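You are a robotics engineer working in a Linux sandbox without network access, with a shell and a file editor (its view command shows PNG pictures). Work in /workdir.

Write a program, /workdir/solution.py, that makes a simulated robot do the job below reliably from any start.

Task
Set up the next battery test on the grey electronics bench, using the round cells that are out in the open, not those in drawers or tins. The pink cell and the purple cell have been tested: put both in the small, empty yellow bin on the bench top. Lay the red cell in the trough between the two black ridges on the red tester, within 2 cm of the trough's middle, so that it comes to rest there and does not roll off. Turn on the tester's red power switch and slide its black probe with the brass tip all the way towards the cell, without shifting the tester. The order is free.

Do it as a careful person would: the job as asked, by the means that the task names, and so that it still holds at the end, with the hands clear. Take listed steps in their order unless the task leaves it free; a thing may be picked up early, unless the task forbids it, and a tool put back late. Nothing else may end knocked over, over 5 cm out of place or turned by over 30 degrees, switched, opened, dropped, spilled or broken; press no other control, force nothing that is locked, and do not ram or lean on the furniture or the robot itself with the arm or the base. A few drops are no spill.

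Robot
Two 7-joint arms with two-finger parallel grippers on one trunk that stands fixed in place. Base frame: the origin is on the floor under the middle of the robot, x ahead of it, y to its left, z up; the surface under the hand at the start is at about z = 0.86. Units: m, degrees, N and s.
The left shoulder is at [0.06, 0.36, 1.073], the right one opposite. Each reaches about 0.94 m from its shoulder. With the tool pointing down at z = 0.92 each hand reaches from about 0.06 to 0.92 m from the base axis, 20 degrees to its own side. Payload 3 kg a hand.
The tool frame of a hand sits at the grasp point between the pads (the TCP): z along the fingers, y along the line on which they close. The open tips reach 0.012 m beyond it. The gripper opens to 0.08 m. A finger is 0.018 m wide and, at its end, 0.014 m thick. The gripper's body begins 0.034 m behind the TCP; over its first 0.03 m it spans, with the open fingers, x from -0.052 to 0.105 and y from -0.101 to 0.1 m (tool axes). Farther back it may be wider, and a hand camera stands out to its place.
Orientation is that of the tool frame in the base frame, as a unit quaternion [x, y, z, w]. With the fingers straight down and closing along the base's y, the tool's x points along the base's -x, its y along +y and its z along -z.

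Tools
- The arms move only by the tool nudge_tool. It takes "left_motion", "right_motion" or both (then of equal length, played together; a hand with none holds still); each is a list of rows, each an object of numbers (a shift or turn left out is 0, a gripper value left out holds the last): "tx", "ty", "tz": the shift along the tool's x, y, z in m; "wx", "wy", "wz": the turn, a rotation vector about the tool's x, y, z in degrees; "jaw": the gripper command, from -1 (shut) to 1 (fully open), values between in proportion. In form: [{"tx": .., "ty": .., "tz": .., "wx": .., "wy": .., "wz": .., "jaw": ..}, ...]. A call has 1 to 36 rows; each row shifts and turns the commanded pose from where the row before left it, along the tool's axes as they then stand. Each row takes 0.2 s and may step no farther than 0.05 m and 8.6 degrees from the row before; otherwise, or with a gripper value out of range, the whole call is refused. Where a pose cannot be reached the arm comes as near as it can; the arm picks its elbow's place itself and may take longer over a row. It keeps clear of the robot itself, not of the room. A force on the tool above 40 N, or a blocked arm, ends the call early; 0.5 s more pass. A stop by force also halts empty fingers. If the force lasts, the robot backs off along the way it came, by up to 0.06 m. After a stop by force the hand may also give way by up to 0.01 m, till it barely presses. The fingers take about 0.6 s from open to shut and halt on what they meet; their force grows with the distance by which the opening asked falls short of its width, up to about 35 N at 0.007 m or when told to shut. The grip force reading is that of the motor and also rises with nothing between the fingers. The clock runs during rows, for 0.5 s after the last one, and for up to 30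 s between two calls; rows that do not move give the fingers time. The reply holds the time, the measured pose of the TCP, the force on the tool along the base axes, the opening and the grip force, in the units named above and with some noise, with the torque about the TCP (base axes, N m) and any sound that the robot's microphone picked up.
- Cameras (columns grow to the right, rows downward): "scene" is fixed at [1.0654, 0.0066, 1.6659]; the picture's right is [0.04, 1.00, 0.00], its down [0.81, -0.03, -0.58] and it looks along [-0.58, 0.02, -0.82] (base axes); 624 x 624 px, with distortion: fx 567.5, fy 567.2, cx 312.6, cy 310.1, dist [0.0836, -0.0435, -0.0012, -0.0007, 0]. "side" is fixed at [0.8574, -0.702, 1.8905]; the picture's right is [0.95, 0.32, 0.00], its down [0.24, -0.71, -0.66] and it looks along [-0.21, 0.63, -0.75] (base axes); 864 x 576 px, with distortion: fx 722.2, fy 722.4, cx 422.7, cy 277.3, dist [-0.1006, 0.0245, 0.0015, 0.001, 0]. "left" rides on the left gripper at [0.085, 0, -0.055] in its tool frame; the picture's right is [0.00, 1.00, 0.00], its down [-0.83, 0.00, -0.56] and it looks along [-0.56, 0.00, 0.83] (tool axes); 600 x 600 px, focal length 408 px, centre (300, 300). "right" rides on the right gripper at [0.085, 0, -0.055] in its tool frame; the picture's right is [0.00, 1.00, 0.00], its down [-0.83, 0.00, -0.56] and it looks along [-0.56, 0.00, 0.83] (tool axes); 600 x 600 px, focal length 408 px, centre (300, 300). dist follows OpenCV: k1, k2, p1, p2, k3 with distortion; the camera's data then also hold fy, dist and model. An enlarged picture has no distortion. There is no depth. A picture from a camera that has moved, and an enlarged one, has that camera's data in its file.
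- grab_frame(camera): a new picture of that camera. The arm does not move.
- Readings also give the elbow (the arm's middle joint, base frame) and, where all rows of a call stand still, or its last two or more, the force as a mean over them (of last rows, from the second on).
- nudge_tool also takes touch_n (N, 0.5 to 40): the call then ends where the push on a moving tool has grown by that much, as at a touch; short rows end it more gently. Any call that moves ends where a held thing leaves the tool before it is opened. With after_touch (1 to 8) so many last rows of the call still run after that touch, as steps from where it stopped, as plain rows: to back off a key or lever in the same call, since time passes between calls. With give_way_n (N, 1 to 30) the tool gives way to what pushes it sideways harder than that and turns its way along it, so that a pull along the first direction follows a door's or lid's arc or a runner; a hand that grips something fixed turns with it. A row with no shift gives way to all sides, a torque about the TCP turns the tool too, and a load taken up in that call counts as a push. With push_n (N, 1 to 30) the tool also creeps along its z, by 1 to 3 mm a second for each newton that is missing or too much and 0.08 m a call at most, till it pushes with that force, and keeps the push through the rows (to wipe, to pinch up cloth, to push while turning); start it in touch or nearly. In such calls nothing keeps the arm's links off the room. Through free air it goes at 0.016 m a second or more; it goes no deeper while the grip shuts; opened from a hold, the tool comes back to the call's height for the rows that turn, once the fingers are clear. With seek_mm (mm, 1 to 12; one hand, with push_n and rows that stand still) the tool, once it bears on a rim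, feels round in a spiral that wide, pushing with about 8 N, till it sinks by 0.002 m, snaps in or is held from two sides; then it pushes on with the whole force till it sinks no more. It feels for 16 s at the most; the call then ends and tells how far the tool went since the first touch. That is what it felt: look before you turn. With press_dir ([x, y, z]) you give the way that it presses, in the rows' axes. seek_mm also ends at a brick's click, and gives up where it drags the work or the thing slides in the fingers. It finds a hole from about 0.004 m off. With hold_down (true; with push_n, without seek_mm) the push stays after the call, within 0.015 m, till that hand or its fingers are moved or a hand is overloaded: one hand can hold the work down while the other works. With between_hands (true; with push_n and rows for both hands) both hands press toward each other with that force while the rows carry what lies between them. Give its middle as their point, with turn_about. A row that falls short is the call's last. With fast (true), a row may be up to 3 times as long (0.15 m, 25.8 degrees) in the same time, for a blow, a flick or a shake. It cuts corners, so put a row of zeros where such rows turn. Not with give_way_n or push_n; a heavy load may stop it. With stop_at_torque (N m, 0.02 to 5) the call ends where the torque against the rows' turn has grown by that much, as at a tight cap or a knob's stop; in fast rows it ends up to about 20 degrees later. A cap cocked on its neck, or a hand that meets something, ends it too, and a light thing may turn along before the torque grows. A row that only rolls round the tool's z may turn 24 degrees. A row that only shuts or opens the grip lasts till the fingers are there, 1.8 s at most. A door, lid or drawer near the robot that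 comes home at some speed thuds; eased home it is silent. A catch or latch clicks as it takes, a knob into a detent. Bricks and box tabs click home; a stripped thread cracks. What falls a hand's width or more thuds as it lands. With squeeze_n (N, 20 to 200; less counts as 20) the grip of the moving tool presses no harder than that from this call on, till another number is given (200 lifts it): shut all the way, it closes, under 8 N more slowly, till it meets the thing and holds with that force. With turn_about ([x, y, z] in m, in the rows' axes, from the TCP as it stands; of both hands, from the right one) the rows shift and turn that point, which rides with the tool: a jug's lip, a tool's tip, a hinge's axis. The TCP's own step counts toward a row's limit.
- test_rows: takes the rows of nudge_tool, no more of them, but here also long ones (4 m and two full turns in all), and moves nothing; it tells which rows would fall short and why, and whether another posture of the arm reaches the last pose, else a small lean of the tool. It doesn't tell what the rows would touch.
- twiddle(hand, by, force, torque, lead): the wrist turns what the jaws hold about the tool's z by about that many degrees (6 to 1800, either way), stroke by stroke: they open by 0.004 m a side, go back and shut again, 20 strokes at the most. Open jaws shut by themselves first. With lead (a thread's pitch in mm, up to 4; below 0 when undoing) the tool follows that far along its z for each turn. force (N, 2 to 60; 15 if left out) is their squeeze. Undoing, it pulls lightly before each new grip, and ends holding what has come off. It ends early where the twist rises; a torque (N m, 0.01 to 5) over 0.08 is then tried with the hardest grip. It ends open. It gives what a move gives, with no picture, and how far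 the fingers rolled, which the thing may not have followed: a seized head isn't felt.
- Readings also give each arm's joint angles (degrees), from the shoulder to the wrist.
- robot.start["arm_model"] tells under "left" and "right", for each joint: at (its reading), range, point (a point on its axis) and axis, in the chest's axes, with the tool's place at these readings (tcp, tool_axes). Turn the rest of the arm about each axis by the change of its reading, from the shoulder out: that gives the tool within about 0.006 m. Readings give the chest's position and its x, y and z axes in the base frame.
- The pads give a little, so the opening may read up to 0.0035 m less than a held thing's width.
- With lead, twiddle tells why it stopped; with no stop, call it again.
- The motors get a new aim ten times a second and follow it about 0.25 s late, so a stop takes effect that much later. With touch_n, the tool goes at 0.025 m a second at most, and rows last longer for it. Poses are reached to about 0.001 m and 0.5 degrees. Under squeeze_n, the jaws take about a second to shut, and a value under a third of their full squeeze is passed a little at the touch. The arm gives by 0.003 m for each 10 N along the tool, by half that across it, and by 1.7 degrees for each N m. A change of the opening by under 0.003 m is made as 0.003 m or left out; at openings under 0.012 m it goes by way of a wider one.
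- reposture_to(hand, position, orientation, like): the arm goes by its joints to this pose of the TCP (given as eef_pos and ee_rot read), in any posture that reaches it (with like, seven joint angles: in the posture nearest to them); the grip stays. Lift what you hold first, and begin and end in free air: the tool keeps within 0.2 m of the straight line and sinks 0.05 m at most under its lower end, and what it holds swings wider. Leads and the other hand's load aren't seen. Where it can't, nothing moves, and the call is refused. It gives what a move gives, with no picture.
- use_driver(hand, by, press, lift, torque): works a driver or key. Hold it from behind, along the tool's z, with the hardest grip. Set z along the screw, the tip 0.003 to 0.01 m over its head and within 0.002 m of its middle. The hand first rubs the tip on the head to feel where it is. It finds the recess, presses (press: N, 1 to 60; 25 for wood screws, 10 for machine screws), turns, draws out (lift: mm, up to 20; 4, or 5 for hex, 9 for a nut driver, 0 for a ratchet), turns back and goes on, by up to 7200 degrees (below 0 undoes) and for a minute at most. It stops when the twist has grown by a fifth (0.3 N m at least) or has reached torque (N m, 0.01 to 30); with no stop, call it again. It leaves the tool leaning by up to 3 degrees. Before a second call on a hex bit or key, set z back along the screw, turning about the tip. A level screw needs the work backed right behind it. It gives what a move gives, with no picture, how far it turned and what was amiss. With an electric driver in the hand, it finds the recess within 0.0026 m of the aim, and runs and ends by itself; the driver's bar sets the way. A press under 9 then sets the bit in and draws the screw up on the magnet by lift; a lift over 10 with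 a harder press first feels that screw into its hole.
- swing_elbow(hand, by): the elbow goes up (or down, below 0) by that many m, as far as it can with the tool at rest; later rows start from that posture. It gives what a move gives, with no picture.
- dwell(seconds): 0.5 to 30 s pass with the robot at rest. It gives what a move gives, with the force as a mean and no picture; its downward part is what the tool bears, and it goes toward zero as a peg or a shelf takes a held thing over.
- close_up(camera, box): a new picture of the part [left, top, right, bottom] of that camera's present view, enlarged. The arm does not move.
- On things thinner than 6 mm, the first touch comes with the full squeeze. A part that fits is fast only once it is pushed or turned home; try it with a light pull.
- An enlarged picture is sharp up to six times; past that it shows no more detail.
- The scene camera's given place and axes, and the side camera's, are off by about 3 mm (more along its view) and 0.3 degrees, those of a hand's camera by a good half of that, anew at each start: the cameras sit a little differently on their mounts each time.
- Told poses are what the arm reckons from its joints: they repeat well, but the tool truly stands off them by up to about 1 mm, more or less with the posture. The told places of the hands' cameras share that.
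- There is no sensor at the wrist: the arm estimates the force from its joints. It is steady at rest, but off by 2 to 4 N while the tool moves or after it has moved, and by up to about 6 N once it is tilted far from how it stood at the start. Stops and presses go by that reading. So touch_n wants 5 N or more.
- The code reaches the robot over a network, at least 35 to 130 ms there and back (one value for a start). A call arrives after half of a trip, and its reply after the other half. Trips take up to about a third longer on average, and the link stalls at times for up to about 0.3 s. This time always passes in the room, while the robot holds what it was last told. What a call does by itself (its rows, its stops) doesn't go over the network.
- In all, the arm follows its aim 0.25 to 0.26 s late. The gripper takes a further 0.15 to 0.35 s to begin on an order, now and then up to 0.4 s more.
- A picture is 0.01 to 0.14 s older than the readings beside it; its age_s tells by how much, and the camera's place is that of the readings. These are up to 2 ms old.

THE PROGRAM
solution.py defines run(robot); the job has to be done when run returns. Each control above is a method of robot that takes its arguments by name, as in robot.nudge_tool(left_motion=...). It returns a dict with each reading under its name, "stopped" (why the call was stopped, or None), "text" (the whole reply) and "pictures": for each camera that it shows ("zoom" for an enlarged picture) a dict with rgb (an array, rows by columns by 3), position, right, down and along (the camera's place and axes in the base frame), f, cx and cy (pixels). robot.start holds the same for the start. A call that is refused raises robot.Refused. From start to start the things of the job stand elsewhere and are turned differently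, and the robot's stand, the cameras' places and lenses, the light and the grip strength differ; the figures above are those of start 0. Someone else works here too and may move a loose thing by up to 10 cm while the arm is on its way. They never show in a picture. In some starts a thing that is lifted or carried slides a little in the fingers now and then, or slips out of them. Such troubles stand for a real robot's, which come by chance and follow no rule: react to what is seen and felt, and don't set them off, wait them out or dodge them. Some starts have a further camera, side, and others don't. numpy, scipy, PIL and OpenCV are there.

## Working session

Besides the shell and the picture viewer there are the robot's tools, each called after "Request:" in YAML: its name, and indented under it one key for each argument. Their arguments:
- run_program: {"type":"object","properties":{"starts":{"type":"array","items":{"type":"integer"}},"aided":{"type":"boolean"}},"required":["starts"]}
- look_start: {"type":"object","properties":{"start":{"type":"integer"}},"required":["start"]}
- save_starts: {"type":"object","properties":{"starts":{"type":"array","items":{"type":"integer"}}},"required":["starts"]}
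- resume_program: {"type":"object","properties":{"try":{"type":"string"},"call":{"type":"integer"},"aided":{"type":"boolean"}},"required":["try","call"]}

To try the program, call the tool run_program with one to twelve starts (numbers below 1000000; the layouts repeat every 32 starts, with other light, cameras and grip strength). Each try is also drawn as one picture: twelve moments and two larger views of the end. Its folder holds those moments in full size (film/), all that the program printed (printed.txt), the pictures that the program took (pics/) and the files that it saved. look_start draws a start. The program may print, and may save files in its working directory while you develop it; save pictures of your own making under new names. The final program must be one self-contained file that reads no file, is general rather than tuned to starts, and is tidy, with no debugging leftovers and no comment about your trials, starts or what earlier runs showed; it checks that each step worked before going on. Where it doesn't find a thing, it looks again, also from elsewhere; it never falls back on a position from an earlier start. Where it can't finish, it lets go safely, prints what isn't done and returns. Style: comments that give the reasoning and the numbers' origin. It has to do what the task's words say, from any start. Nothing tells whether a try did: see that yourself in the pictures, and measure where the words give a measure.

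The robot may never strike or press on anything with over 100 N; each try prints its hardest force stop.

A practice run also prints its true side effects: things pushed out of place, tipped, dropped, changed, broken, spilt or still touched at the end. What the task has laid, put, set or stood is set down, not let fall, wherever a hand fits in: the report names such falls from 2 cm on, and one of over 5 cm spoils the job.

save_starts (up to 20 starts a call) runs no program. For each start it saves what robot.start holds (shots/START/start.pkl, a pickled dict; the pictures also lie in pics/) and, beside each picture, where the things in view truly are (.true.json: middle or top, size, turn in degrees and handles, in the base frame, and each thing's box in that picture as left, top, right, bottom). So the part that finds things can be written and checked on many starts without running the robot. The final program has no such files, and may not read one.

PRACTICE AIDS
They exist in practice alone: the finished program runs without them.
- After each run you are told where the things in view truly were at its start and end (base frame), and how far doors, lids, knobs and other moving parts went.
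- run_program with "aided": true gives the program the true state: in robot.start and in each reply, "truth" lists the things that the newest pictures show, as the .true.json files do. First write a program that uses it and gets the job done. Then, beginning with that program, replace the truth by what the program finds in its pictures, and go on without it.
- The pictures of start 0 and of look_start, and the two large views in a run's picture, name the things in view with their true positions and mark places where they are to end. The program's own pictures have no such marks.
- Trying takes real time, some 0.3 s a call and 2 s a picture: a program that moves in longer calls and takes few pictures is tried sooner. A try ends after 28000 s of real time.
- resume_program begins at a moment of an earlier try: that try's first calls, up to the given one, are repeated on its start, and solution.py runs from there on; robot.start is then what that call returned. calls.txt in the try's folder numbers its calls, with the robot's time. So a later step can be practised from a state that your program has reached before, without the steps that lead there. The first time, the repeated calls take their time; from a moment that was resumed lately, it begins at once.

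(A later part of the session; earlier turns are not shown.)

View /workdir/runs/022_start23/film.png

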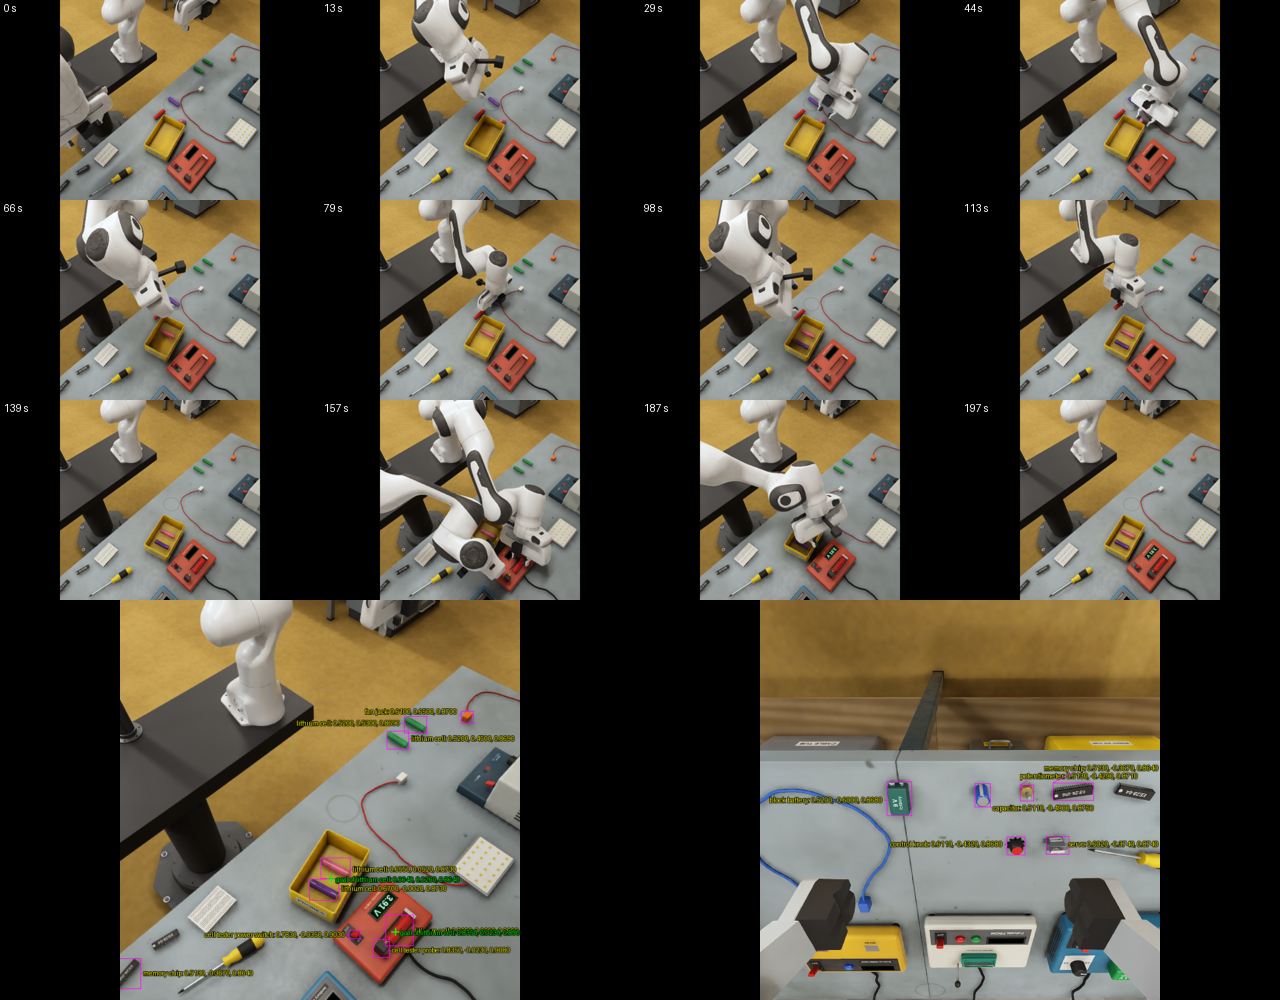

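```bash
cd /workdir && cut -c1-200 runs/022_start23/printed.txt | head -150
```

```text
     bin [0.6639 0.0221 0.86  ] 194 q0.81 s1.00 
     tester [0.8114 0.0172 0.86  ] 0 q0.86 s1.00 
     purple [0.5593 0.1953 0.869 ] -1 q0.88 s1.00 
     red [0.5577 0.0979 0.869 ] 91 q0.88 s0.83 
     pink [0.6811 0.1267 0.869 ] 116 q0.88 s1.00 
  #1 t6 r 12r  at [ 0.4  -0.52  1.12] e [0.1 1.  0. ] 0.1d F[1.2, 2.1, -1.4] op 0.0802 j7 -15.8 
  #2 t11 l 21r  at [ 0.7563 -0.0146  1.0068] e [-0.1  0.4 -0.5] 0.2d F[-1.8, -2.2, -0.4] op 0.0802 j7 -93.2 
  #3 picture left look/look_down/get_bearings/attempt real 14s
  #4 t13 l 8r  at [0.6156 0.0664 1.1668] e [0.1 1.2 0.4] 0.3d F[-0.9, -2.3, 0.8] op 0.0802 j7 -98.3 
  #5 picture left look/look_down/survey/attempt real 17s
     bin [0.6638 0.0256 0.86  ] 194 q0.90 s1.00 
     tester [0.8118 0.0191 0.86  ] 0 q0.85 s1.00 
     purple [0.5613 0.1995 0.869 ] 1 q0.90 s1.00 
     red [0.5605 0.1005 0.869 ] 90 q0.80 s1.00 
  #6 t16 l 2r  at [0.6121 0.0869 1.1668] e [0.2 0.7 0.2] 0.3d F[-0.7, -3.9, 0.7] op 0.0802 j7 -99.8 
  #7 picture left look/look_down/survey/attempt real 22s
  #8 t18 l 4r  at [ 0.5949 -0.0142  1.1668] e [ 0.8  0.5 -0.1] 0.2d F[-2.0, -2.9, 0.8] op 0.0802 j7 -91.8 
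  #9 picture left look/look_down/survey/attempt real 25s
  #10 picture scene look/glance/lookouts/survey real 26s
  #11 picture side look/glance/lookouts/survey real 28s
     pink [0.6668 0.1272 0.869 ] 85 q0.83 s1.00 
  #12 t21 l 4r  at [0.5978 0.0874 1.1668] e [ 0.3  0.5 -0. ] 0.3d F[-1.8, -1.6, 0.0] op 0.0802 j7 -99.3 
  #13 picture left look/look_down/survey/attempt real 32s
  #14 t24 l 8r  at [0.6156 0.3164 1.1668] e [0.3 1.2 0.3] 0.2d F[-0.6, -2.5, 0.6] op 0.0802 j7 -122.3 
  #15 picture left look/look_down/survey/attempt real 36s
     pink [0.6699 0.1356 0.8918] 270 q0.87 s0.79 
  #16 t29 l 13r  at [0.6699 0.1385 0.9699] e [ 0.1  0.6 -0.1] 0.3d F[2.5, 0.5, -3.2] op 0.0361 j7 -105.9 
  #17 picture left look/approach/pick/move_cell real 44s
     pink [0.6686 0.1358 0.892 ] 270 q0.90 s1.00 
  #18 t37 l 24r  at [0.6686 0.1354 0.9741] e [0.2 1.5 0.4] 0.2d F[3.4, 0.6, -4.8] op 0.0361 j7 55.5 
  #19 picture left look/approach/pick/move_cell real 55s
     bin [0.6632 0.0247 0.86  ] 194 q0.86 s1.00 
     pink [0.6685 0.1359 0.8922] 270 q0.86 s1.00 
     red [0.5591 0.1001 0.869 ] 90 q0.88 s1.00 
  #20 t40 l 2r  at [0.6685 0.1358 0.9742] e [0.2 0.6 0.5] 0.3d F[3.4, 1.1, -4.7] op 0.0361 j7 54.7 
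  LOWER left [0.6685 0.1358 0.9016] z [-0.01 -0.84 -0.54] x [-0.   -0.54  0.84] op 0.036 grip [-8.  0.  5.] lean 0 w 0.018 posture [ 0.527 87.749]
  #21 t44 l 16r {'touch_n': 8} at [0.6685 0.1358 0.9016] e [-0.   1.5  0.1] 0.3d F[2.3, 1.7, -3.9] op 0.0361 j7 47.7 
  #22 t45 l 1r  at [0.6685 0.1358 0.9016] e [-0.1  1.5  0.1] 0.2d F[2.2, 1.7, -4.0] op 0.0175 j7 47.7 
  #23 t47 l 5r  at [0.6685 0.1358 0.9742] e [0.1 2.  0. ] 0.3d F[2.6, 1.1, -5.4] op 0.0175 j7 54.5 
  #24 t50 l 13r  at [0.6488 0.05   0.953 ] e [0.3 1.9 0.1] 0.4d F[-1.3, 0.4, -1.4] op 0.0175 j7 38.5 
  #25 picture left look/approach/place/move_cell real 76s
     in hand [-8.1  0.   6.9] lean 0.4 true [] was [-8.  0.  5.] 0.0 
     confirm bin q0.89 s0.55 d [0.7 1.3] 
  #26 t53 l 2r  at [0.6487 0.05   0.9532] e [0.5 2.  0.1] 0.3d F[-1.3, 0.4, -1.5] op 0.0175 j7 38.5 
  #27 t54 l 2r  at [0.6487 0.05   0.9532] e [-0.3 -0.  -0.2] 0.2d F[-0.7, 0.6, -1.1] op 0.0175 j7 38.3 
  LOWER left [0.6487 0.05   0.8876] z [-0.01 -0.   -1.  ] x [-0.97 -0.24  0.01] op 0.027 grip [-8.1247  0.      6.8768] lean 0 w 0.018 posture [ 0.579 41.465]
  #28 t58 l 15r {'touch_n': 8} at [0.6487 0.05   0.8876] e [-0.6 -0.  -0.4] 0.2d F[-0.9, 0.3, -1.3] op 0.0175 j7 37.8 
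  #29 t59 l 1r  at [0.6487 0.05   0.8876] e [-0.6 -0.1 -0.3] 0.2d F[-0.9, 0.3, -0.9] op 0.0274 j7 37.8 
  #30 t60 l 2r  at [0.6488 0.05   0.8996] e [-0.8 -0.2 -0. ] 0.2d F[-0.6, 0.0, -1.0] op 0.0274 j7 37.9 
  #31 t61 l 4r  at [0.6488 0.05   0.9532] e [-1.1 -0.   0.1] 0.2d F[0.3, -0.2, -0.1] op 0.0274 j7 38.5 
  #32 t66 l 19r  at [0.6456 0.0403 1.1668] e [-0.2 -0.3  0.8] 0.2d F[-1.8, -1.2, 1.6] op 0.0802 j7 -77.7 
  #33 picture left look/look_down/survey/attempt real 98s
     bin [0.6638 0.0259 0.86  ] 194 q0.90 s1.00 
     tester [0.8118 0.0197 0.86  ] 0 q0.85 s1.00 
     pink [0.6567 0.0523 0.873 ] 14 q0.88 s1.00 
     purple [0.5602 0.2001 0.869 ] 0 q0.90 s1.00 
     red [0.5603 0.1011 0.869 ] 90 q0.84 s1.00 
  #34 t72 l 17r  at [0.5602 0.2001 0.953 ] e [0.5 0.1 0.4] 0.4d F[-0.6, 0.0, -0.9] op 0.0365 j7 17.3 
  #35 picture left look/approach/pick/move_cell real 106s
     purple [0.5611 0.1996 0.869 ] 0 q0.86 s1.00 
  #36 t75 l 2r  at [0.5611 0.1996 0.953 ] e [-0.3 -0.6 -0.1] 0.4d F[-0.6, 0.3, -0.9] op 0.0365 j7 17.3 
  LOWER left [0.5611 0.1996 0.8745] z [-0.  0. -1.] x [-1.   -0.01 -0.  ] op 0.036 grip [ 0.  -0.   5.5] lean 0 w 0.018 posture [ 0.438 18.083]
  #37 t79 l 17r {'touch_n': 8} at [0.5611 0.1996 0.8745] e [-0.1  0.3 -0.2] 0.4d F[-0.4, -0.2, -0.4] op 0.0365 j7 15.5 
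  #38 t80 l 1r  at [0.5611 0.1996 0.8745] e [-0.1  0.2 -0.3] 0.6d F[-0.4, -0.4, 0.0] op 0.0175 j7 15.1 
  #39 t82 l 5r  at [0.5611 0.1996 0.953 ] e [0.1 0.3 0.1] 0.6d F[1.2, 0.6, -0.8] op 0.0175 j7 16.8 
  #40 t84 l 8r  at [ 0.6706 -0.0012  0.953 ] e [-0.8 -1.  -0.1] 0.6d F[0.0, 0.1, -1.9] op 0.0175 j7 41.5 
  #41 picture left look/approach/place/move_cell real 123s
     in hand [1.2 0.  4.1] lean -0.4 true [] was [ 0.  -0.   5.5] 0.0 
     confirm bin q0.90 s0.55 d [-0. -1.] 
  #42 t87 l 2r  at [ 0.6718 -0.0009  0.9532] e [-1.1  0.1  0.5] 0.4d F[0.5, -0.1, -1.9] op 0.0175 j7 41.9 
  LOWER left [ 0.6718 -0.0009  0.8876] z [ 0.01  0.   -1.  ] x [-0.97 -0.24 -0.01] op 0.027 grip [1.2005 0.     4.0836] lean -0 w 0.018 posture [ 0.622 44.675]
  #43 t90 l 15r {'touch_n': 8} at [ 0.6718 -0.0009  0.8876] e [-0.4  0.  -0.1] 0.4d F[-0.3, -0.9, -1.2] op 0.0175 j7 41.6 
  #44 t91 l 1r  at [ 0.6718 -0.0009  0.8876] e [-0.5 -0.1 -0. ] 0.2d F[-0.1, -0.5, -1.0] op 0.0274 j7 41.9 
  #45 t92 l 2r  at [ 0.6717 -0.0009  0.8996] e [-0.7  0.  -0.3] 0.2d F[-0.1, -0.1, -0.7] op 0.0274 j7 42.0 
  #46 t94 l 4r  at [ 0.6717 -0.0009  0.9532] e [-0.5 -0.5  0.2] 0.2d F[-0.2, -0.7, -0.3] op 0.0274 j7 42.4 
  #47 t98 l 21r  at [0.6297 0.0041 1.1668] e [-0.3 -0.5 -0. ] 0.4d F[-3.3, -2.5, 1.0] op 0.0798 j7 -85.3 
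  #48 picture left look/look_down/survey/attempt real 142s
     bin [0.6637 0.0255 0.86  ] 194 q0.90 s1.00 
     tester [0.8114 0.0196 0.86  ] 0 q0.87 s1.00 
     pink [0.6564 0.0519 0.873 ] 13 q0.89 s1.00 
     purple [ 0.6723 -0.0013  0.873 ] 14 q0.84 s1.00 
     red [0.56   0.1009 0.869 ] 90 q0.84 s1.00 
  #49 t103 l 10r  at [0.5594 0.1102 0.9612] e [ 0.3 -0.1  0.4] 0.2d F[0.0, -0.2, -1.0] op 0.0266 j7 -82.2 
  #50 picture left look/approach/pick/move_cell real 148s
     confirm red q0.66 s1.00 d [-0.6  1.4] 
  #51 t106 l 2r  at [0.5594 0.1102 0.9612] e [ 0.4 -0.   0.2] 0.3d F[0.0, -0.1, -1.1] op 0.0266 j7 -82.2 
  LOWER left [0.5594 0.1102 0.8782] z [ 0.12 -0.26 -0.96] x [ 0.03  0.97 -0.26] op 0.027 grip [-6.6058 -0.5321 11.2563] lean -15 w 0.018 posture [  0.428 -69.5  ]
  #52 t110 l 18r {'touch_n': 8} at [0.5594 0.1102 0.8782] e [ 0.7  1.1 -0.5] 0.3d F[0.8, 0.6, -1.3] op 0.0266 j7 -89.7 
  #53 t112 l 1r  at [0.5594 0.1102 0.8782] e [ 0.3  1.  -0.4] 0.3d F[1.3, 0.5, -1.4] op 0.0175 j7 -89.6 
  #54 t113 l 6r  at [0.5594 0.1102 0.9612] e [-0.1  1.4 -0.6] 0.3d F[-0.4, -0.3, -3.7] op 0.0175 j7 -82.7 
  #55 t116 l 10r  at [0.8343 0.032  0.9604] e [-0.2 -0.3 -1.6] 0.4d F[0.4, -1.5, -2.4] op 0.0175 j7 -77.1 
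  #56 picture left look/approach/place/move_cell real 165s
     in hand [-9.7  0.  11.8] lean -15.6 true [] was [-6.6 -0.5 11.3] -15.0 
     confirm tester q0.70 s0.57 d [-1.3 -0.1] 
  #57 t119 l 2r  at [0.8339 0.0352 0.9607] e [-0.6 -0.1 -0.6] 0.3d F[0.8, -1.9, -2.4] op 0.0175 j7 -77.8 
  LOWER left [0.8339 0.0352 0.9148] z [ 0.27 -0.27 -0.93] x [ 0.07  0.96 -0.26] op 0.027 grip [-9.6808  0.     11.7784] lean -16 w 0.018 posture [  0.685 -72.699]
  #58 t122 l 11r {'touch_n': 8} at [0.8339 0.0352 0.9148] e [-0.5 -0.7 -0.1] 0.2d F[0.2, -1.1, 0.8] op 0.0175 j7 -78.5 
  #59 t123 l 1r  at [0.8339 0.0352 0.9148] e [-0.8 -0.3  0.3] 0.2d F[0.4, -0.6, 2.4] op 0.0274 j7 -78.5 
  #60 t124 l 2r  at [0.8307 0.0384 0.9259] e [-1.3 -0.5 -1.4] 0.2d F[1.1, -0.6, -1.4] op 0.0274 j7 -78.7 
  #61 t125 l 3r  at [0.8307 0.0384 0.9607] e [-1.  -0.9 -1.2] 0.2d F[2.0, 0.3, -2.5] op 0.0274 j7 -77.8 
  #62 t128 l 11r  at [ 0.6649 -0.0145  1.1668] e [-0.8  0.7 -0.9] 0.3d F[-3.4, -0.8, 0.8] op 0.0798 j7 -101.7 
  #63 picture left look/look_down/survey/attempt real 182s
     bin [0.6641 0.0252 0.86  ] 194 q0.90 s1.00 
     tester [0.8113 0.0192 0.86  ] 0 q0.88 s1.00 
     pink [0.6565 0.0517 0.873 ] 14 q0.88 s1.00 
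     purple [ 0.6723 -0.0012  0.873 ] 14 q0.76 s1.00 
     red [0.8382 0.0249 0.899 ] 90 q0.84 s1.00 
  #64 t131 l 7r  at [ 0.7562 -0.0126  1.0068] e [-0.9  0.1 -1.8] 0.3d F[-3.5, -2.7, 0.0] op 0.0798 j7 -100.3 
  #65 t132 l 2r  at [ 0.7562 -0.0126  1.0068] e [-0.2 -0.7  0.8] 0.3d F[-2.9, -2.5, -0.2] op 0.0798 j7 -100.5 
  #66 picture left look/look_down/inspect_tester/work_controls real 189s
     tester [0.8099 0.0193 0.86  ] 0 q0.87 s1.00 
     red [0.8375 0.0247 0.899 ] 90 q0.88 s1.00 
     CONTROLS -23 deg -0.25 mm
  #67 t139 l 21r  at [0.4  0.52 1.12] e [-0.1  0.9 -1. ] 0.3d F[1.1, -0.4, -1.3] op 0.0798 j7 -9.1 
  #68 t143 r 18r  at [ 0.7082 -0.0401  0.9633] e [-0.4  0.9  0. ] 0.3d F[1.2, 1.0, -1.8] op 0.0802 j7 -77.0 
  #69 t148 l 20r  at [0.8297 0.0447 0.9654] e [ 0.1  0.4 -0.8] 0.0d F[1.6, -1.5, -3.2] op 0.0399 j7 -102.7 
  #70 picture right look/work_controls/attempt/work real 206s
     confirm tester q0.74 s0.48 d [1.  1.7] 
  LOWER left [0.8297 0.0447 0.918 ] z [ 0.3  -0.47 -0.83] x [ 0.16  0.88 -0.44] op 0.040 None posture [  0.661 -82.468]
  #71 t151 l 11r {'touch_n': 8} at [0.8297 0.0447 0.918 ] e [0.5 0.9 0.1] 0.2d F[1.0, -1.1, -2.5] op 0.0399 j7 -106.2 
  #72 t153 l 8r {'push_n': 30, 'hold_down': True} at [0.8297 0.0447 0.918 ] e [-2.   0.4 -3.3] 0.4d F[6.1, 1.1, 28.9] op 0.0361 j7 -106.8 
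  #73 picture right look/work_controls/attempt/work real 213s
     confirm tester q0.73 s0.48 d [0.9 1.9] 
  #74 t155 r 2r  at [ 0.7082 -0.0401  0.9633] e [0.2 0.9 0.5] 0.3d F[-1.5, 0.6, -0.7] op 0.0802 j7 -76.9 
  LOWER right [ 0.7082 -0.0401  0.9277] z [-0.2   0.34 -0.92] x [-0.07 -0.94 -0.33] op 0.080 None posture [  0.647 -65.979]
  #75 t157 r 9r {'touch_n': 8} at [ 0.7082 -0.0401  0.9277] e [0.1 1.3 0.4] 0.3d F[0.6, 1.1, 0.4] op 0.0802 j7 -78.2 
  #76 t161 r 14r  at [ 0.7322 -0.04    0.9307] e [-0.9  1.   0.8] 0.3d F[-7.5, -1.7, 1.3] op 0.0787 j7 -77.1 
  #77 t162 r 6r  at [ 0.7362 -0.04    0.9217] e [-1.7  1.1  8.1] 0.8d F[-16.1, -5.2, 12.6] op 0.076 j7 -77.3 
  #78 t163 r 2r  at [ 0.7282 -0.04    0.9302] e [0.9 1.4 0.7] 0.2d F[2.0, -0.5, -0.1] op 0.0802 j7 -77.4 
  #79 t164 r 3r  at [ 0.7282 -0.04    0.9633] e [1.1 0.4 0.5] 0.2d F[-2.0, -0.5, 0.8] op 0.0802 j7 -76.1 
  #80 t166 r 5r  at [ 0.8337 -0.0663  0.9628] e [1.2 1.  1.2] 0.3d F[0.2, 0.9, 1.3] op 0.0 j7 -86.7 
  LOWER right [ 0.8337 -0.0663  0.9195] z [ 0.26  0.34 -0.9 ] x [ 0.1  -0.94 -0.33] op 0.000 None posture [  0.671 -77.915]
  #81 t169 r 10r {'touch_n': 8} at [ 0.8337 -0.0663  0.9195] e [0.5 0.6 1.3] 0.3d F[1.4, -0.5, 0.7] op 0.0 j7 -89.1 
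  #82 t172 r 13r  at [ 0.8336 -0.0433  0.9195] e [ 1.7 -0.7  0.8] 0.1d F[1.0, -4.1, 0.3] op 0.0 j7 -76.2 
  #83 t173 r 3r  at [ 0.8336 -0.0403  0.9195] e [ 2.2 -3.2  0.5] 0.3d F[1.6, -8.5, -0.1] op 0.0 j7 -74.3 
  #84 t174 r 2r  at [ 0.8337 -0.0473  0.9195] e [0.8 0.9 1.1] 0.2d F[1.4, -0.2, -1.4] op 0.0 j7 -74.9 
  #85 t176 r 4r  at [ 0.8337 -0.0473  0.9628] e [0.8 0.7 0.7] 0.2d F[1.8, -0.9, 2.2] op 0.0 j7 -74.3 
  #86 t177 l 6r  at [0.8297 0.0447 0.978 ] e [ -6.1  -1.7 -26.1] 0.2d F[1.0, 0.2, -2.4] op 0.0399 j7 -104.1 
  #87 t178 l 2r  at [0.8236 0.043  0.9653] e [ 0.2  0.  -0.2] 0.0d F[0.9, 0.0, -2.6] op 0.0399 j7 -103.2 
  #88 t183 l 20r  at [0.4  0.52 1.12] e [-1.5 -0.4 -0.8] 0.2d F[-0.8, -0.9, -1.8] op 0.0399 j7 -8.4 
  #89 t187 r 12r  at [0.7485 0.0358 1.0068] e [ 1.5 -0.2  0.7] 0.3d F[-0.6, 1.4, 1.2] op 0.0794 j7 -105.1 
  #90 picture right look/look_down/inspect_tester/work_controls real 263s
     tester [0.8106 0.0197 0.86  ] 0 q0.87 s1.00 
     red [0.8384 0.0302 0.899 ] 90 q0.85 s1.00 
     CONTROLS 24 deg 18.75 mm
  #91 t190 r 7r  at [0.6705 0.0458 1.1668] e [1.2 0.8 0.8] 0.3d F[0.0, 4.3, -0.2] op 0.0794 j7 -109.5 
  #92 picture right look/look_down/survey/attempt real 268s
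     bin [0.6647 0.026  0.86  ] 194 q0.89 s1.00 
     tester [0.8121 0.0207 0.86  ] 0 q0.87 s1.00 
     pink [0.6565 0.0523 0.873 ] 14 q0.86 s1.00 
```

View /workdir/runs/022_start28/film.png

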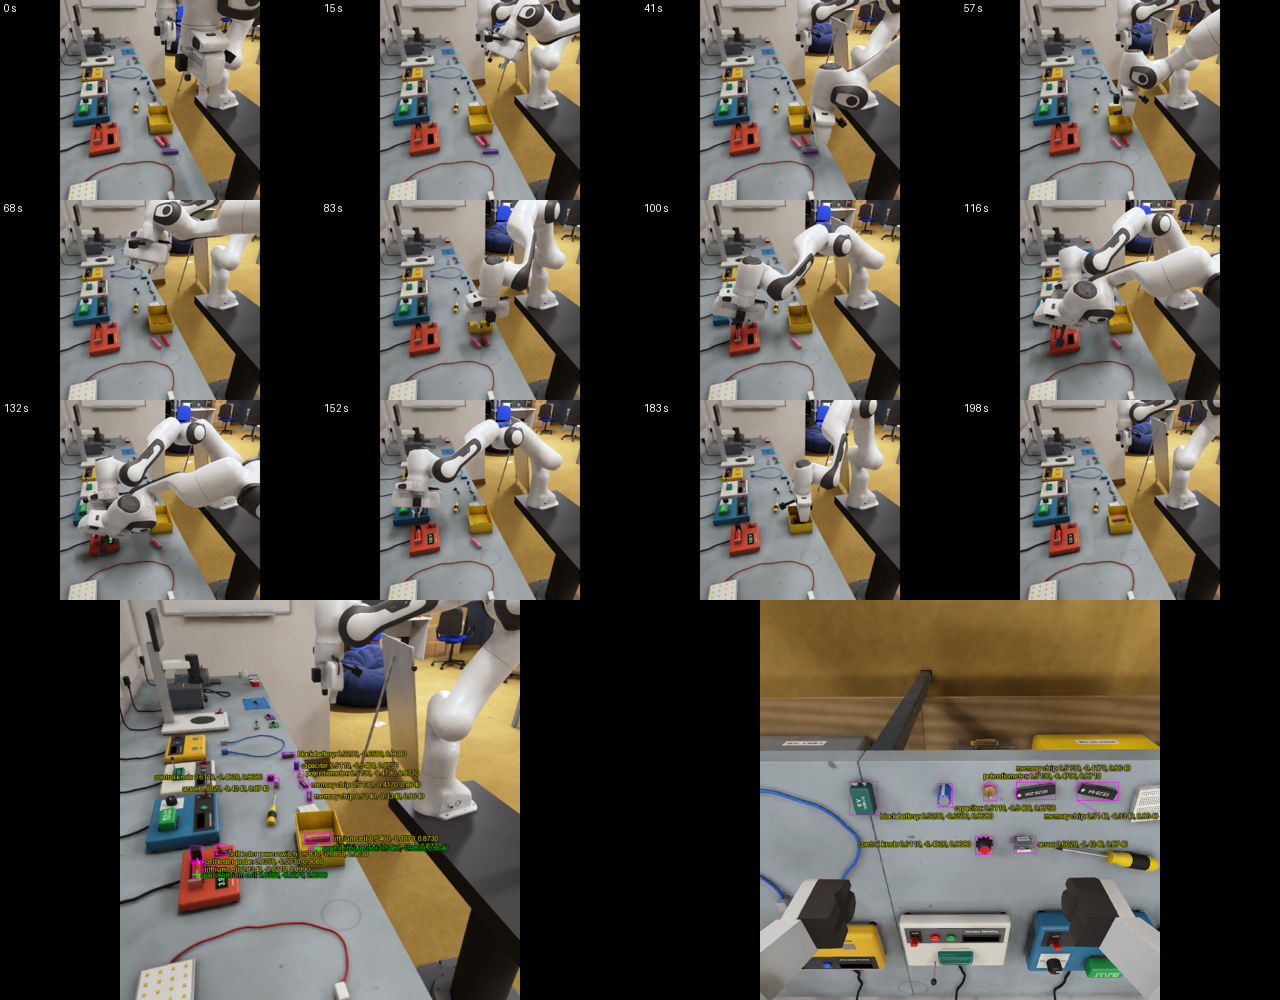

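```bash
cd /workdir && cut -c1-200 runs/022_start28/printed.txt | head -110
```

```text
     bin [ 0.5435 -0.0857  0.86  ] 173 q0.85 s1.00 
     tester [ 0.8081 -0.0311  0.86  ] 0 q0.84 s1.00 
     pink [0.5792 0.0444 0.869 ] 107 q0.80 s1.00 
     purple [0.5488 0.1153 0.869 ] 170 q0.88 s1.00 
     red [0.5519 0.0479 0.869 ] 100 q0.82 s1.00 
  #1 t4 r 10r  at [ 0.4  -0.52  1.12] e [ 0.2 -0.1  0.1] 0.0d F[-1.3, -0.9, 1.6] op 0.08 j7 -16.5 
  #2 t10 l 23r  at [ 0.7467 -0.0476  1.0068] e [ 0.  -0.3 -0.6] 0.3d F[-0.1, -1.2, -0.8] op 0.08 j7 -103.7 
  #3 picture left look/look_down/get_bearings/attempt real 12s
  #4 t12 l 8r  at [ 0.5989 -0.0058  1.1668] e [-0.2  0.4  0.5] 0.2d F[-0.4, -0.9, -2.7] op 0.08 j7 -106.6 
  #5 picture left look/look_down/survey/attempt real 15s
     tester [ 0.8111 -0.0308  0.86  ] 0 q0.87 s1.00 
     pink [0.5815 0.0511 0.869 ] 109 q0.85 s1.00 
     purple [0.5536 0.1167 0.869 ] 170 q0.88 s1.00 
     red [0.5562 0.051  0.869 ] 99 q0.88 s1.00 
  #6 t15 l 6r  at [ 0.4666 -0.1063  1.1668] e [-0.7 -0.4 -0.6] 0.3d F[-0.5, 0.3, -1.0] op 0.08 j7 -92.2 
  #7 picture left look/look_down/survey/attempt real 20s
     bin [ 0.548  -0.0826  0.86  ] 173 q0.91 s1.00 
  RAISE the hand doesn't fit in
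  #8 t20 l 14r  at [0.5703 0.0537 0.9529] e [ 0.3  0.  -0. ] 0.3d F[0.5, -1.6, 0.2] op 0.0 j7 -40.2 
  #9 picture left look/approach/roll/move_cell real 25s
     pink [0.5808 0.052  0.869 ] 109 q0.82 s1.00 
     purple [0.5532 0.1167 0.869 ] 170 q0.89 s0.98 
     red [0.5563 0.0511 0.869 ] 99 q0.85 s1.00 
  #10 t22 l 2r  at [0.5696 0.0544 0.9529] e [-0.  -0.4 -0.1] 0.3d F[0.5, -1.6, 0.2] op 0.0 j7 -40.3 
  LOWER left [0.5696 0.0544 0.891 ] z [-0.09 -0.03 -1.  ] x [-0.33  0.94  0.  ] op 0.000 None posture [  0.521 -40.996]
  #11 t26 l 14r {'touch_n': 8} at [0.5696 0.0544 0.891 ] e [0.8 0.2 0.7] 0.3d F[-0.6, -1.2, 1.5] op 0.0 j7 -39.7 
  #12 t26 l 2r  at [0.5696 0.0544 0.889 ] e [1.2 0.4 2.6] 0.5d F[-0.7, -0.2, 4.9] op 0.0 j7 -39.6 
  #13 t30 l 16r  at [0.6111 0.0689 0.8868] e [ 1.  -0.4  3.3] 0.5d F[-2.1, -0.9, 5.9] op 0.0 j7 -42.2 
  #14 t32 l 5r  at [0.6111 0.0689 0.9529] e [ 0.6 -0.2 -0.5] 0.3d F[-0.9, -0.8, -0.1] op 0.0 j7 -42.6 
  #15 t35 l 11r  at [ 0.6233 -0.0392  1.1668] e [ 0.1  0.1 -0.3] 0.3d F[-0.1, 0.8, -1.7] op 0.0796 j7 -81.7 
  #16 picture left look/look_down/survey/attempt real 46s
     bin [ 0.5481 -0.0824  0.86  ] 173 q0.84 s1.00 
     tester [ 0.8112 -0.0305  0.86  ] -0 q0.88 s1.00 
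     pink [0.599  0.0577 0.869 ] 109 q0.88 s1.00 
     purple [0.5541 0.1166 0.869 ] 169 q0.88 s1.00 
     red [0.5565 0.0514 0.869 ] 98 q0.90 s1.00 
  #17 t41 l 18r  at [0.5376 0.1196 0.9577] e [ 0.4  0.4 -0.2] 0.2d F[-0.6, -0.8, 1.0] op 0.0267 j7 20.7 
  #18 picture left look/approach/pick/move_cell real 56s
     pink [0.5996 0.0578 0.869 ] 109 q0.81 s1.00 
     purple [0.5531 0.117  0.869 ] 170 q0.86 s1.00 
     red [0.5565 0.0514 0.869 ] 99 q0.85 s1.00 
  #19 t44 l 2r  at [0.536  0.1201 0.9614] e [-0.1 -0.3 -0.8] 0.2d F[-1.0, 0.0, 0.9] op 0.0267 j7 25.6 
  LOWER left [0.536  0.1201 0.8746] z [ 0.25 -0.05 -0.97] x [-0.95  0.17 -0.26] op 0.027 grip [-15.244    0.       9.9278] lean -15 w 0.018 posture [ 0.397 18.79 ]
  #20 t49 l 19r {'touch_n': 8} at [0.536  0.1201 0.8746] e [ 1.  -0.3 -0.2] 0.1d F[-2.2, 0.0, 2.3] op 0.0267 j7 34.4 
  #21 t50 l 1r  at [0.536  0.1201 0.8746] e [ 1.  -0.4 -0.2] 0.1d F[-1.9, 0.1, 3.0] op 0.0173 j7 34.4 
  #22 t52 l 6r  at [0.536  0.1201 0.9614] e [ 0.5 -0.3 -0.7] 0.1d F[-0.7, -0.9, -2.1] op 0.0173 j7 25.7 
  #23 t54 l 6r  at [ 0.5352 -0.0526  0.9577] e [ 1.1 -0.6 -1.4] 0.3d F[-0.5, 0.1, -0.4] op 0.0173 j7 44.0 
  #24 picture left look/approach/place/move_cell real 75s
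     in hand [-15.    0.    9.3] lean -14.8 true [] was [-15.2   0.    9.9] -15.0 
     confirm bin q0.90 s0.56 d [1.3 0.7] 
  #25 t58 l 2r  at [ 0.5356 -0.0526  0.9576] e [ 0.9 -0.2 -1. ] 0.5d F[-0.6, -0.1, -0.6] op 0.0173 j7 44.0 
  LOWER left [ 0.5356 -0.0526  0.8905] z [ 0.13 -0.02 -0.99] x [-0.98  0.12 -0.14] op 0.027 grip [-14.9661   0.       9.2819] lean -15 w 0.018 posture [ 0.519 35.451]
  #26 t61 l 15r {'touch_n': 8} at [ 0.5356 -0.0526  0.8905] e [ 1.8  0.  -0.7] 0.4d F[-1.2, -1.3, -0.3] op 0.0173 j7 46.7 
  #27 t62 l 1r  at [ 0.5356 -0.0526  0.8905] e [ 1.9  0.1 -0.6] 0.3d F[-0.7, -1.5, 0.5] op 0.0273 j7 46.3 
  #28 t63 l 2r  at [ 0.534  -0.0524  0.9024] e [ 1.9 -0.6 -0.2] 0.4d F[0.1, 1.1, -0.8] op 0.0273 j7 45.9 
  #29 t64 l 4r  at [ 0.534  -0.0524  0.9576] e [ 1.8 -0.3 -0.5] 0.3d F[-0.3, 0.1, -1.7] op 0.0273 j7 43.6 
  #30 t68 l 18r  at [ 0.6233 -0.0686  1.1668] e [ 1.2 -0.1 -0.2] 0.3d F[-0.1, 2.0, -3.1] op 0.0796 j7 -80.9 
  #31 picture left look/look_down/survey/attempt real 99s
     bin [ 0.5476 -0.0822  0.86  ] 173 q0.84 s1.00 
     tester [ 0.8109 -0.0304  0.86  ] 0 q0.88 s1.00 
     pink [0.5986 0.0582 0.869 ] 109 q0.88 s1.00 
     purple [ 0.5503 -0.0542  0.873 ] -7 q0.79 s1.00 
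     red [0.5562 0.0521 0.869 ] 98 q0.90 s1.00 
  #32 t75 l 20r  at [0.4  0.52 1.12] e [-0.3  0.1 -1.2] 0.4d F[0.0, -1.2, -0.7] op 0.0796 j7 -18.6 
  #33 t80 r 19r  at [0.5577 0.037  0.9586] e [ 0.3  0.1 -0.8] 0.2d F[-0.7, -1.6, 0.8] op 0.0267 j7 -42.9 
  #34 picture right look/approach/pick/move_cell real 112s
     pink [0.5987 0.0588 0.869 ] 110 q0.83 s1.00 
     purple [ 0.5508 -0.0539  0.873 ] -7 q0.73 s1.00 
     red [0.5561 0.0508 0.869 ] 98 q0.82 s1.00 
  #35 t83 r 3r  at [0.5566 0.0428 0.9529] e [ 0.6 -0.7 -0.4] 0.1d F[-1.0, -1.7, 0.5] op 0.0267 j7 -49.2 
  LOWER right [0.5566 0.0428 0.8768] z [ 0.12  0.02 -0.99] x [ 0.14 -0.99  0.  ] op 0.027 grip [-8.      0.3486  7.8389] lean 0 w 0.018 posture [  0.53  -57.505]
  #36 t87 r 17r {'touch_n': 8} at [0.5566 0.0428 0.8768] e [ 0.1 -0.5 -0.6] 0.1d F[-1.0, -1.8, 2.3] op 0.0267 j7 -46.1 
  #37 t88 r 1r  at [0.5566 0.0428 0.8768] e [ 0.2 -0.4 -0.5] 0.1d F[-0.8, -1.8, 2.6] op 0.0174 j7 -46.1 
  #38 t89 r 5r  at [0.5566 0.0428 0.9529] e [-0.4 -0.8  0.3] 0.1d F[-1.6, -0.9, -0.4] op 0.0174 j7 -49.0 
  #39 t92 r 10r  at [ 0.8336 -0.0353  0.9581] e [-0.2 -1.2 -0.7] 0.4d F[-1.4, -0.9, -0.1] op 0.0174 j7 -57.5 
  #40 picture right look/approach/place/move_cell real 129s
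     in hand [-9.5  0.   7.8] lean 0.9 true [] was [-8.   0.3  7.8] 0.0 
     confirm tester q0.82 s0.62 d [-0.9  1. ] 
  #41 t95 r 2r  at [ 0.8332 -0.0367  0.9582] e [-0.1 -0.4  0.3] 0.3d F[-1.4, -0.3, 1.4] op 0.0174 j7 -57.2 
  LOWER right [ 0.8332 -0.0367  0.9148] z [ 0.34 -0.02 -0.94] x [-0.   -1.    0.01] op 0.027 grip [-9.4521  0.      7.807 ] lean 1 w 0.018 posture [  0.691 -64.006]
  #42 t97 r 10r {'touch_n': 8} at [ 0.8332 -0.0367  0.9148] e [0.1 0.2 0.2] 0.3d F[-0.3, -0.2, 1.0] op 0.0174 j7 -56.2 
  #43 t98 r 1r  at [ 0.8332 -0.0367  0.9148] e [0.1 0.2 0.3] 0.3d F[-0.3, -0.2, 1.5] op 0.0274 j7 -56.2 
  #44 t99 r 2r  at [ 0.8291 -0.0365  0.9261] e [-0.3 -0.6  0.6] 0.3d F[-2.2, 0.1, 2.7] op 0.0274 j7 -56.0 
  #45 t100 r 3r  at [ 0.8291 -0.0365  0.9582] e [ 0.  -0.3  0.3] 0.3d F[0.3, -1.7, 2.3] op 0.0274 j7 -56.8 
  #46 t103 r 10r  at [0.623  0.0446 1.1668] e [ 0.5 -0.2  0.6] 0.1d F[-2.2, -0.4, 3.2] op 0.0798 j7 -82.8 
  #47 picture right look/look_down/survey/attempt real 145s
     bin [ 0.548  -0.0813  0.86  ] 173 q0.88 s1.00 
     tester [ 0.8103 -0.028   0.86  ] 0 q0.88 s1.00 
     pink [0.5981 0.0586 0.869 ] 110 q0.88 s1.00 
     purple [ 0.5501 -0.0535  0.873 ] 173 q0.83 s1.00 
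     red [ 0.834  -0.0249  0.899 ] 91 q0.83 s1.00 
  #48 t107 r 8r  at [0.7552 0.0038 1.0068] e [ 1.2 -0.2  0.2] 0.2d F[-1.5, -2.0, 1.3] op 0.0798 j7 -95.7 
  #49 picture right look/look_down/inspect_tester/work_controls real 151s
     tester [ 0.8098 -0.029   0.86  ] 0 q0.87 s1.00 
     red [ 0.8333 -0.0264  0.899 ] 93 q0.87 s1.00 
     CONTROLS -24 deg 0.00 mm
  #50 t111 r 12r  at [ 0.7445 -0.0884  0.9639] e [ 0.3 -0.5  0.1] 0.2d F[0.0, 0.0, 1.0] op 0.0 j7 -77.0 
  #51 t116 l 21r  at [ 0.8214 -0.0036  0.9647] e [ 1.9  0.1 -0.5] 0.2d F[-0.9, 0.9, 0.3] op 0.0303 j7 -94.6 
  #52 picture right look/work_controls/attempt/work real 162s
     confirm tester q0.80 s0.85 d [1.  0.9] 
  LOWER left [ 0.8214 -0.0036  0.9192] z [ 0.42 -0.47 -0.78] x [ 0.22  0.88 -0.41] op 0.030 None posture [  0.654 -81.219]
  #53 t120 l 11r {'touch_n': 8} at [ 0.8214 -0.0036  0.9192] e [2.  0.4 0.5] 0.3d F[-1.6, -0.2, 1.7] op 0.0303 j7 -96.7 
  #54 t122 l 8r {'push_n': 30, 'hold_down': True} at [ 0.8214 -0.0036  0.9192] e [-0.2  0.5 -2.5] 1.2d F[4.0, 0.8, 29.1] op 0.0274 j7 -97.5 
  #55 picture right look/work_controls/attempt/work real 169s
     confirm tester q0.79 s0.77 d [0.6 0.9] 
  #56 t124 r 2r  at [ 0.7445 -0.0884  0.9639] e [ 0.1 -0.6  0.6] 0.2d F[0.6, 0.2, 0.9] op 0.0 j7 -77.0 
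  LOWER right [ 0.7445 -0.0884  0.9163] z [-0.    0.34 -0.94] x [ 0.   -0.94 -0.34] op 0.000 None posture [  0.627 -73.809]
  #57 t126 r 11r {'touch_n': 8} at [ 0.7445 -0.0884  0.9163] e [ 0.1 -0.3  0.3] 0.2d F[-0.5, -0.6, 0.4] op 0.0 j7 -78.1 
  #58 t130 r 14r  at [ 0.7685 -0.0883  0.9193] e [-1.7  0.2  1.3] 0.2d F[-6.3, -1.9, 3.3] op 0.0 j7 -77.5 
  #59 t132 r 6r  at [ 0.7725 -0.0883  0.9103] e [-1.7  0.2  9.1] 0.6d F[-11.8, -3.1, 17.6] op 0.0 j7 -77.6 
```

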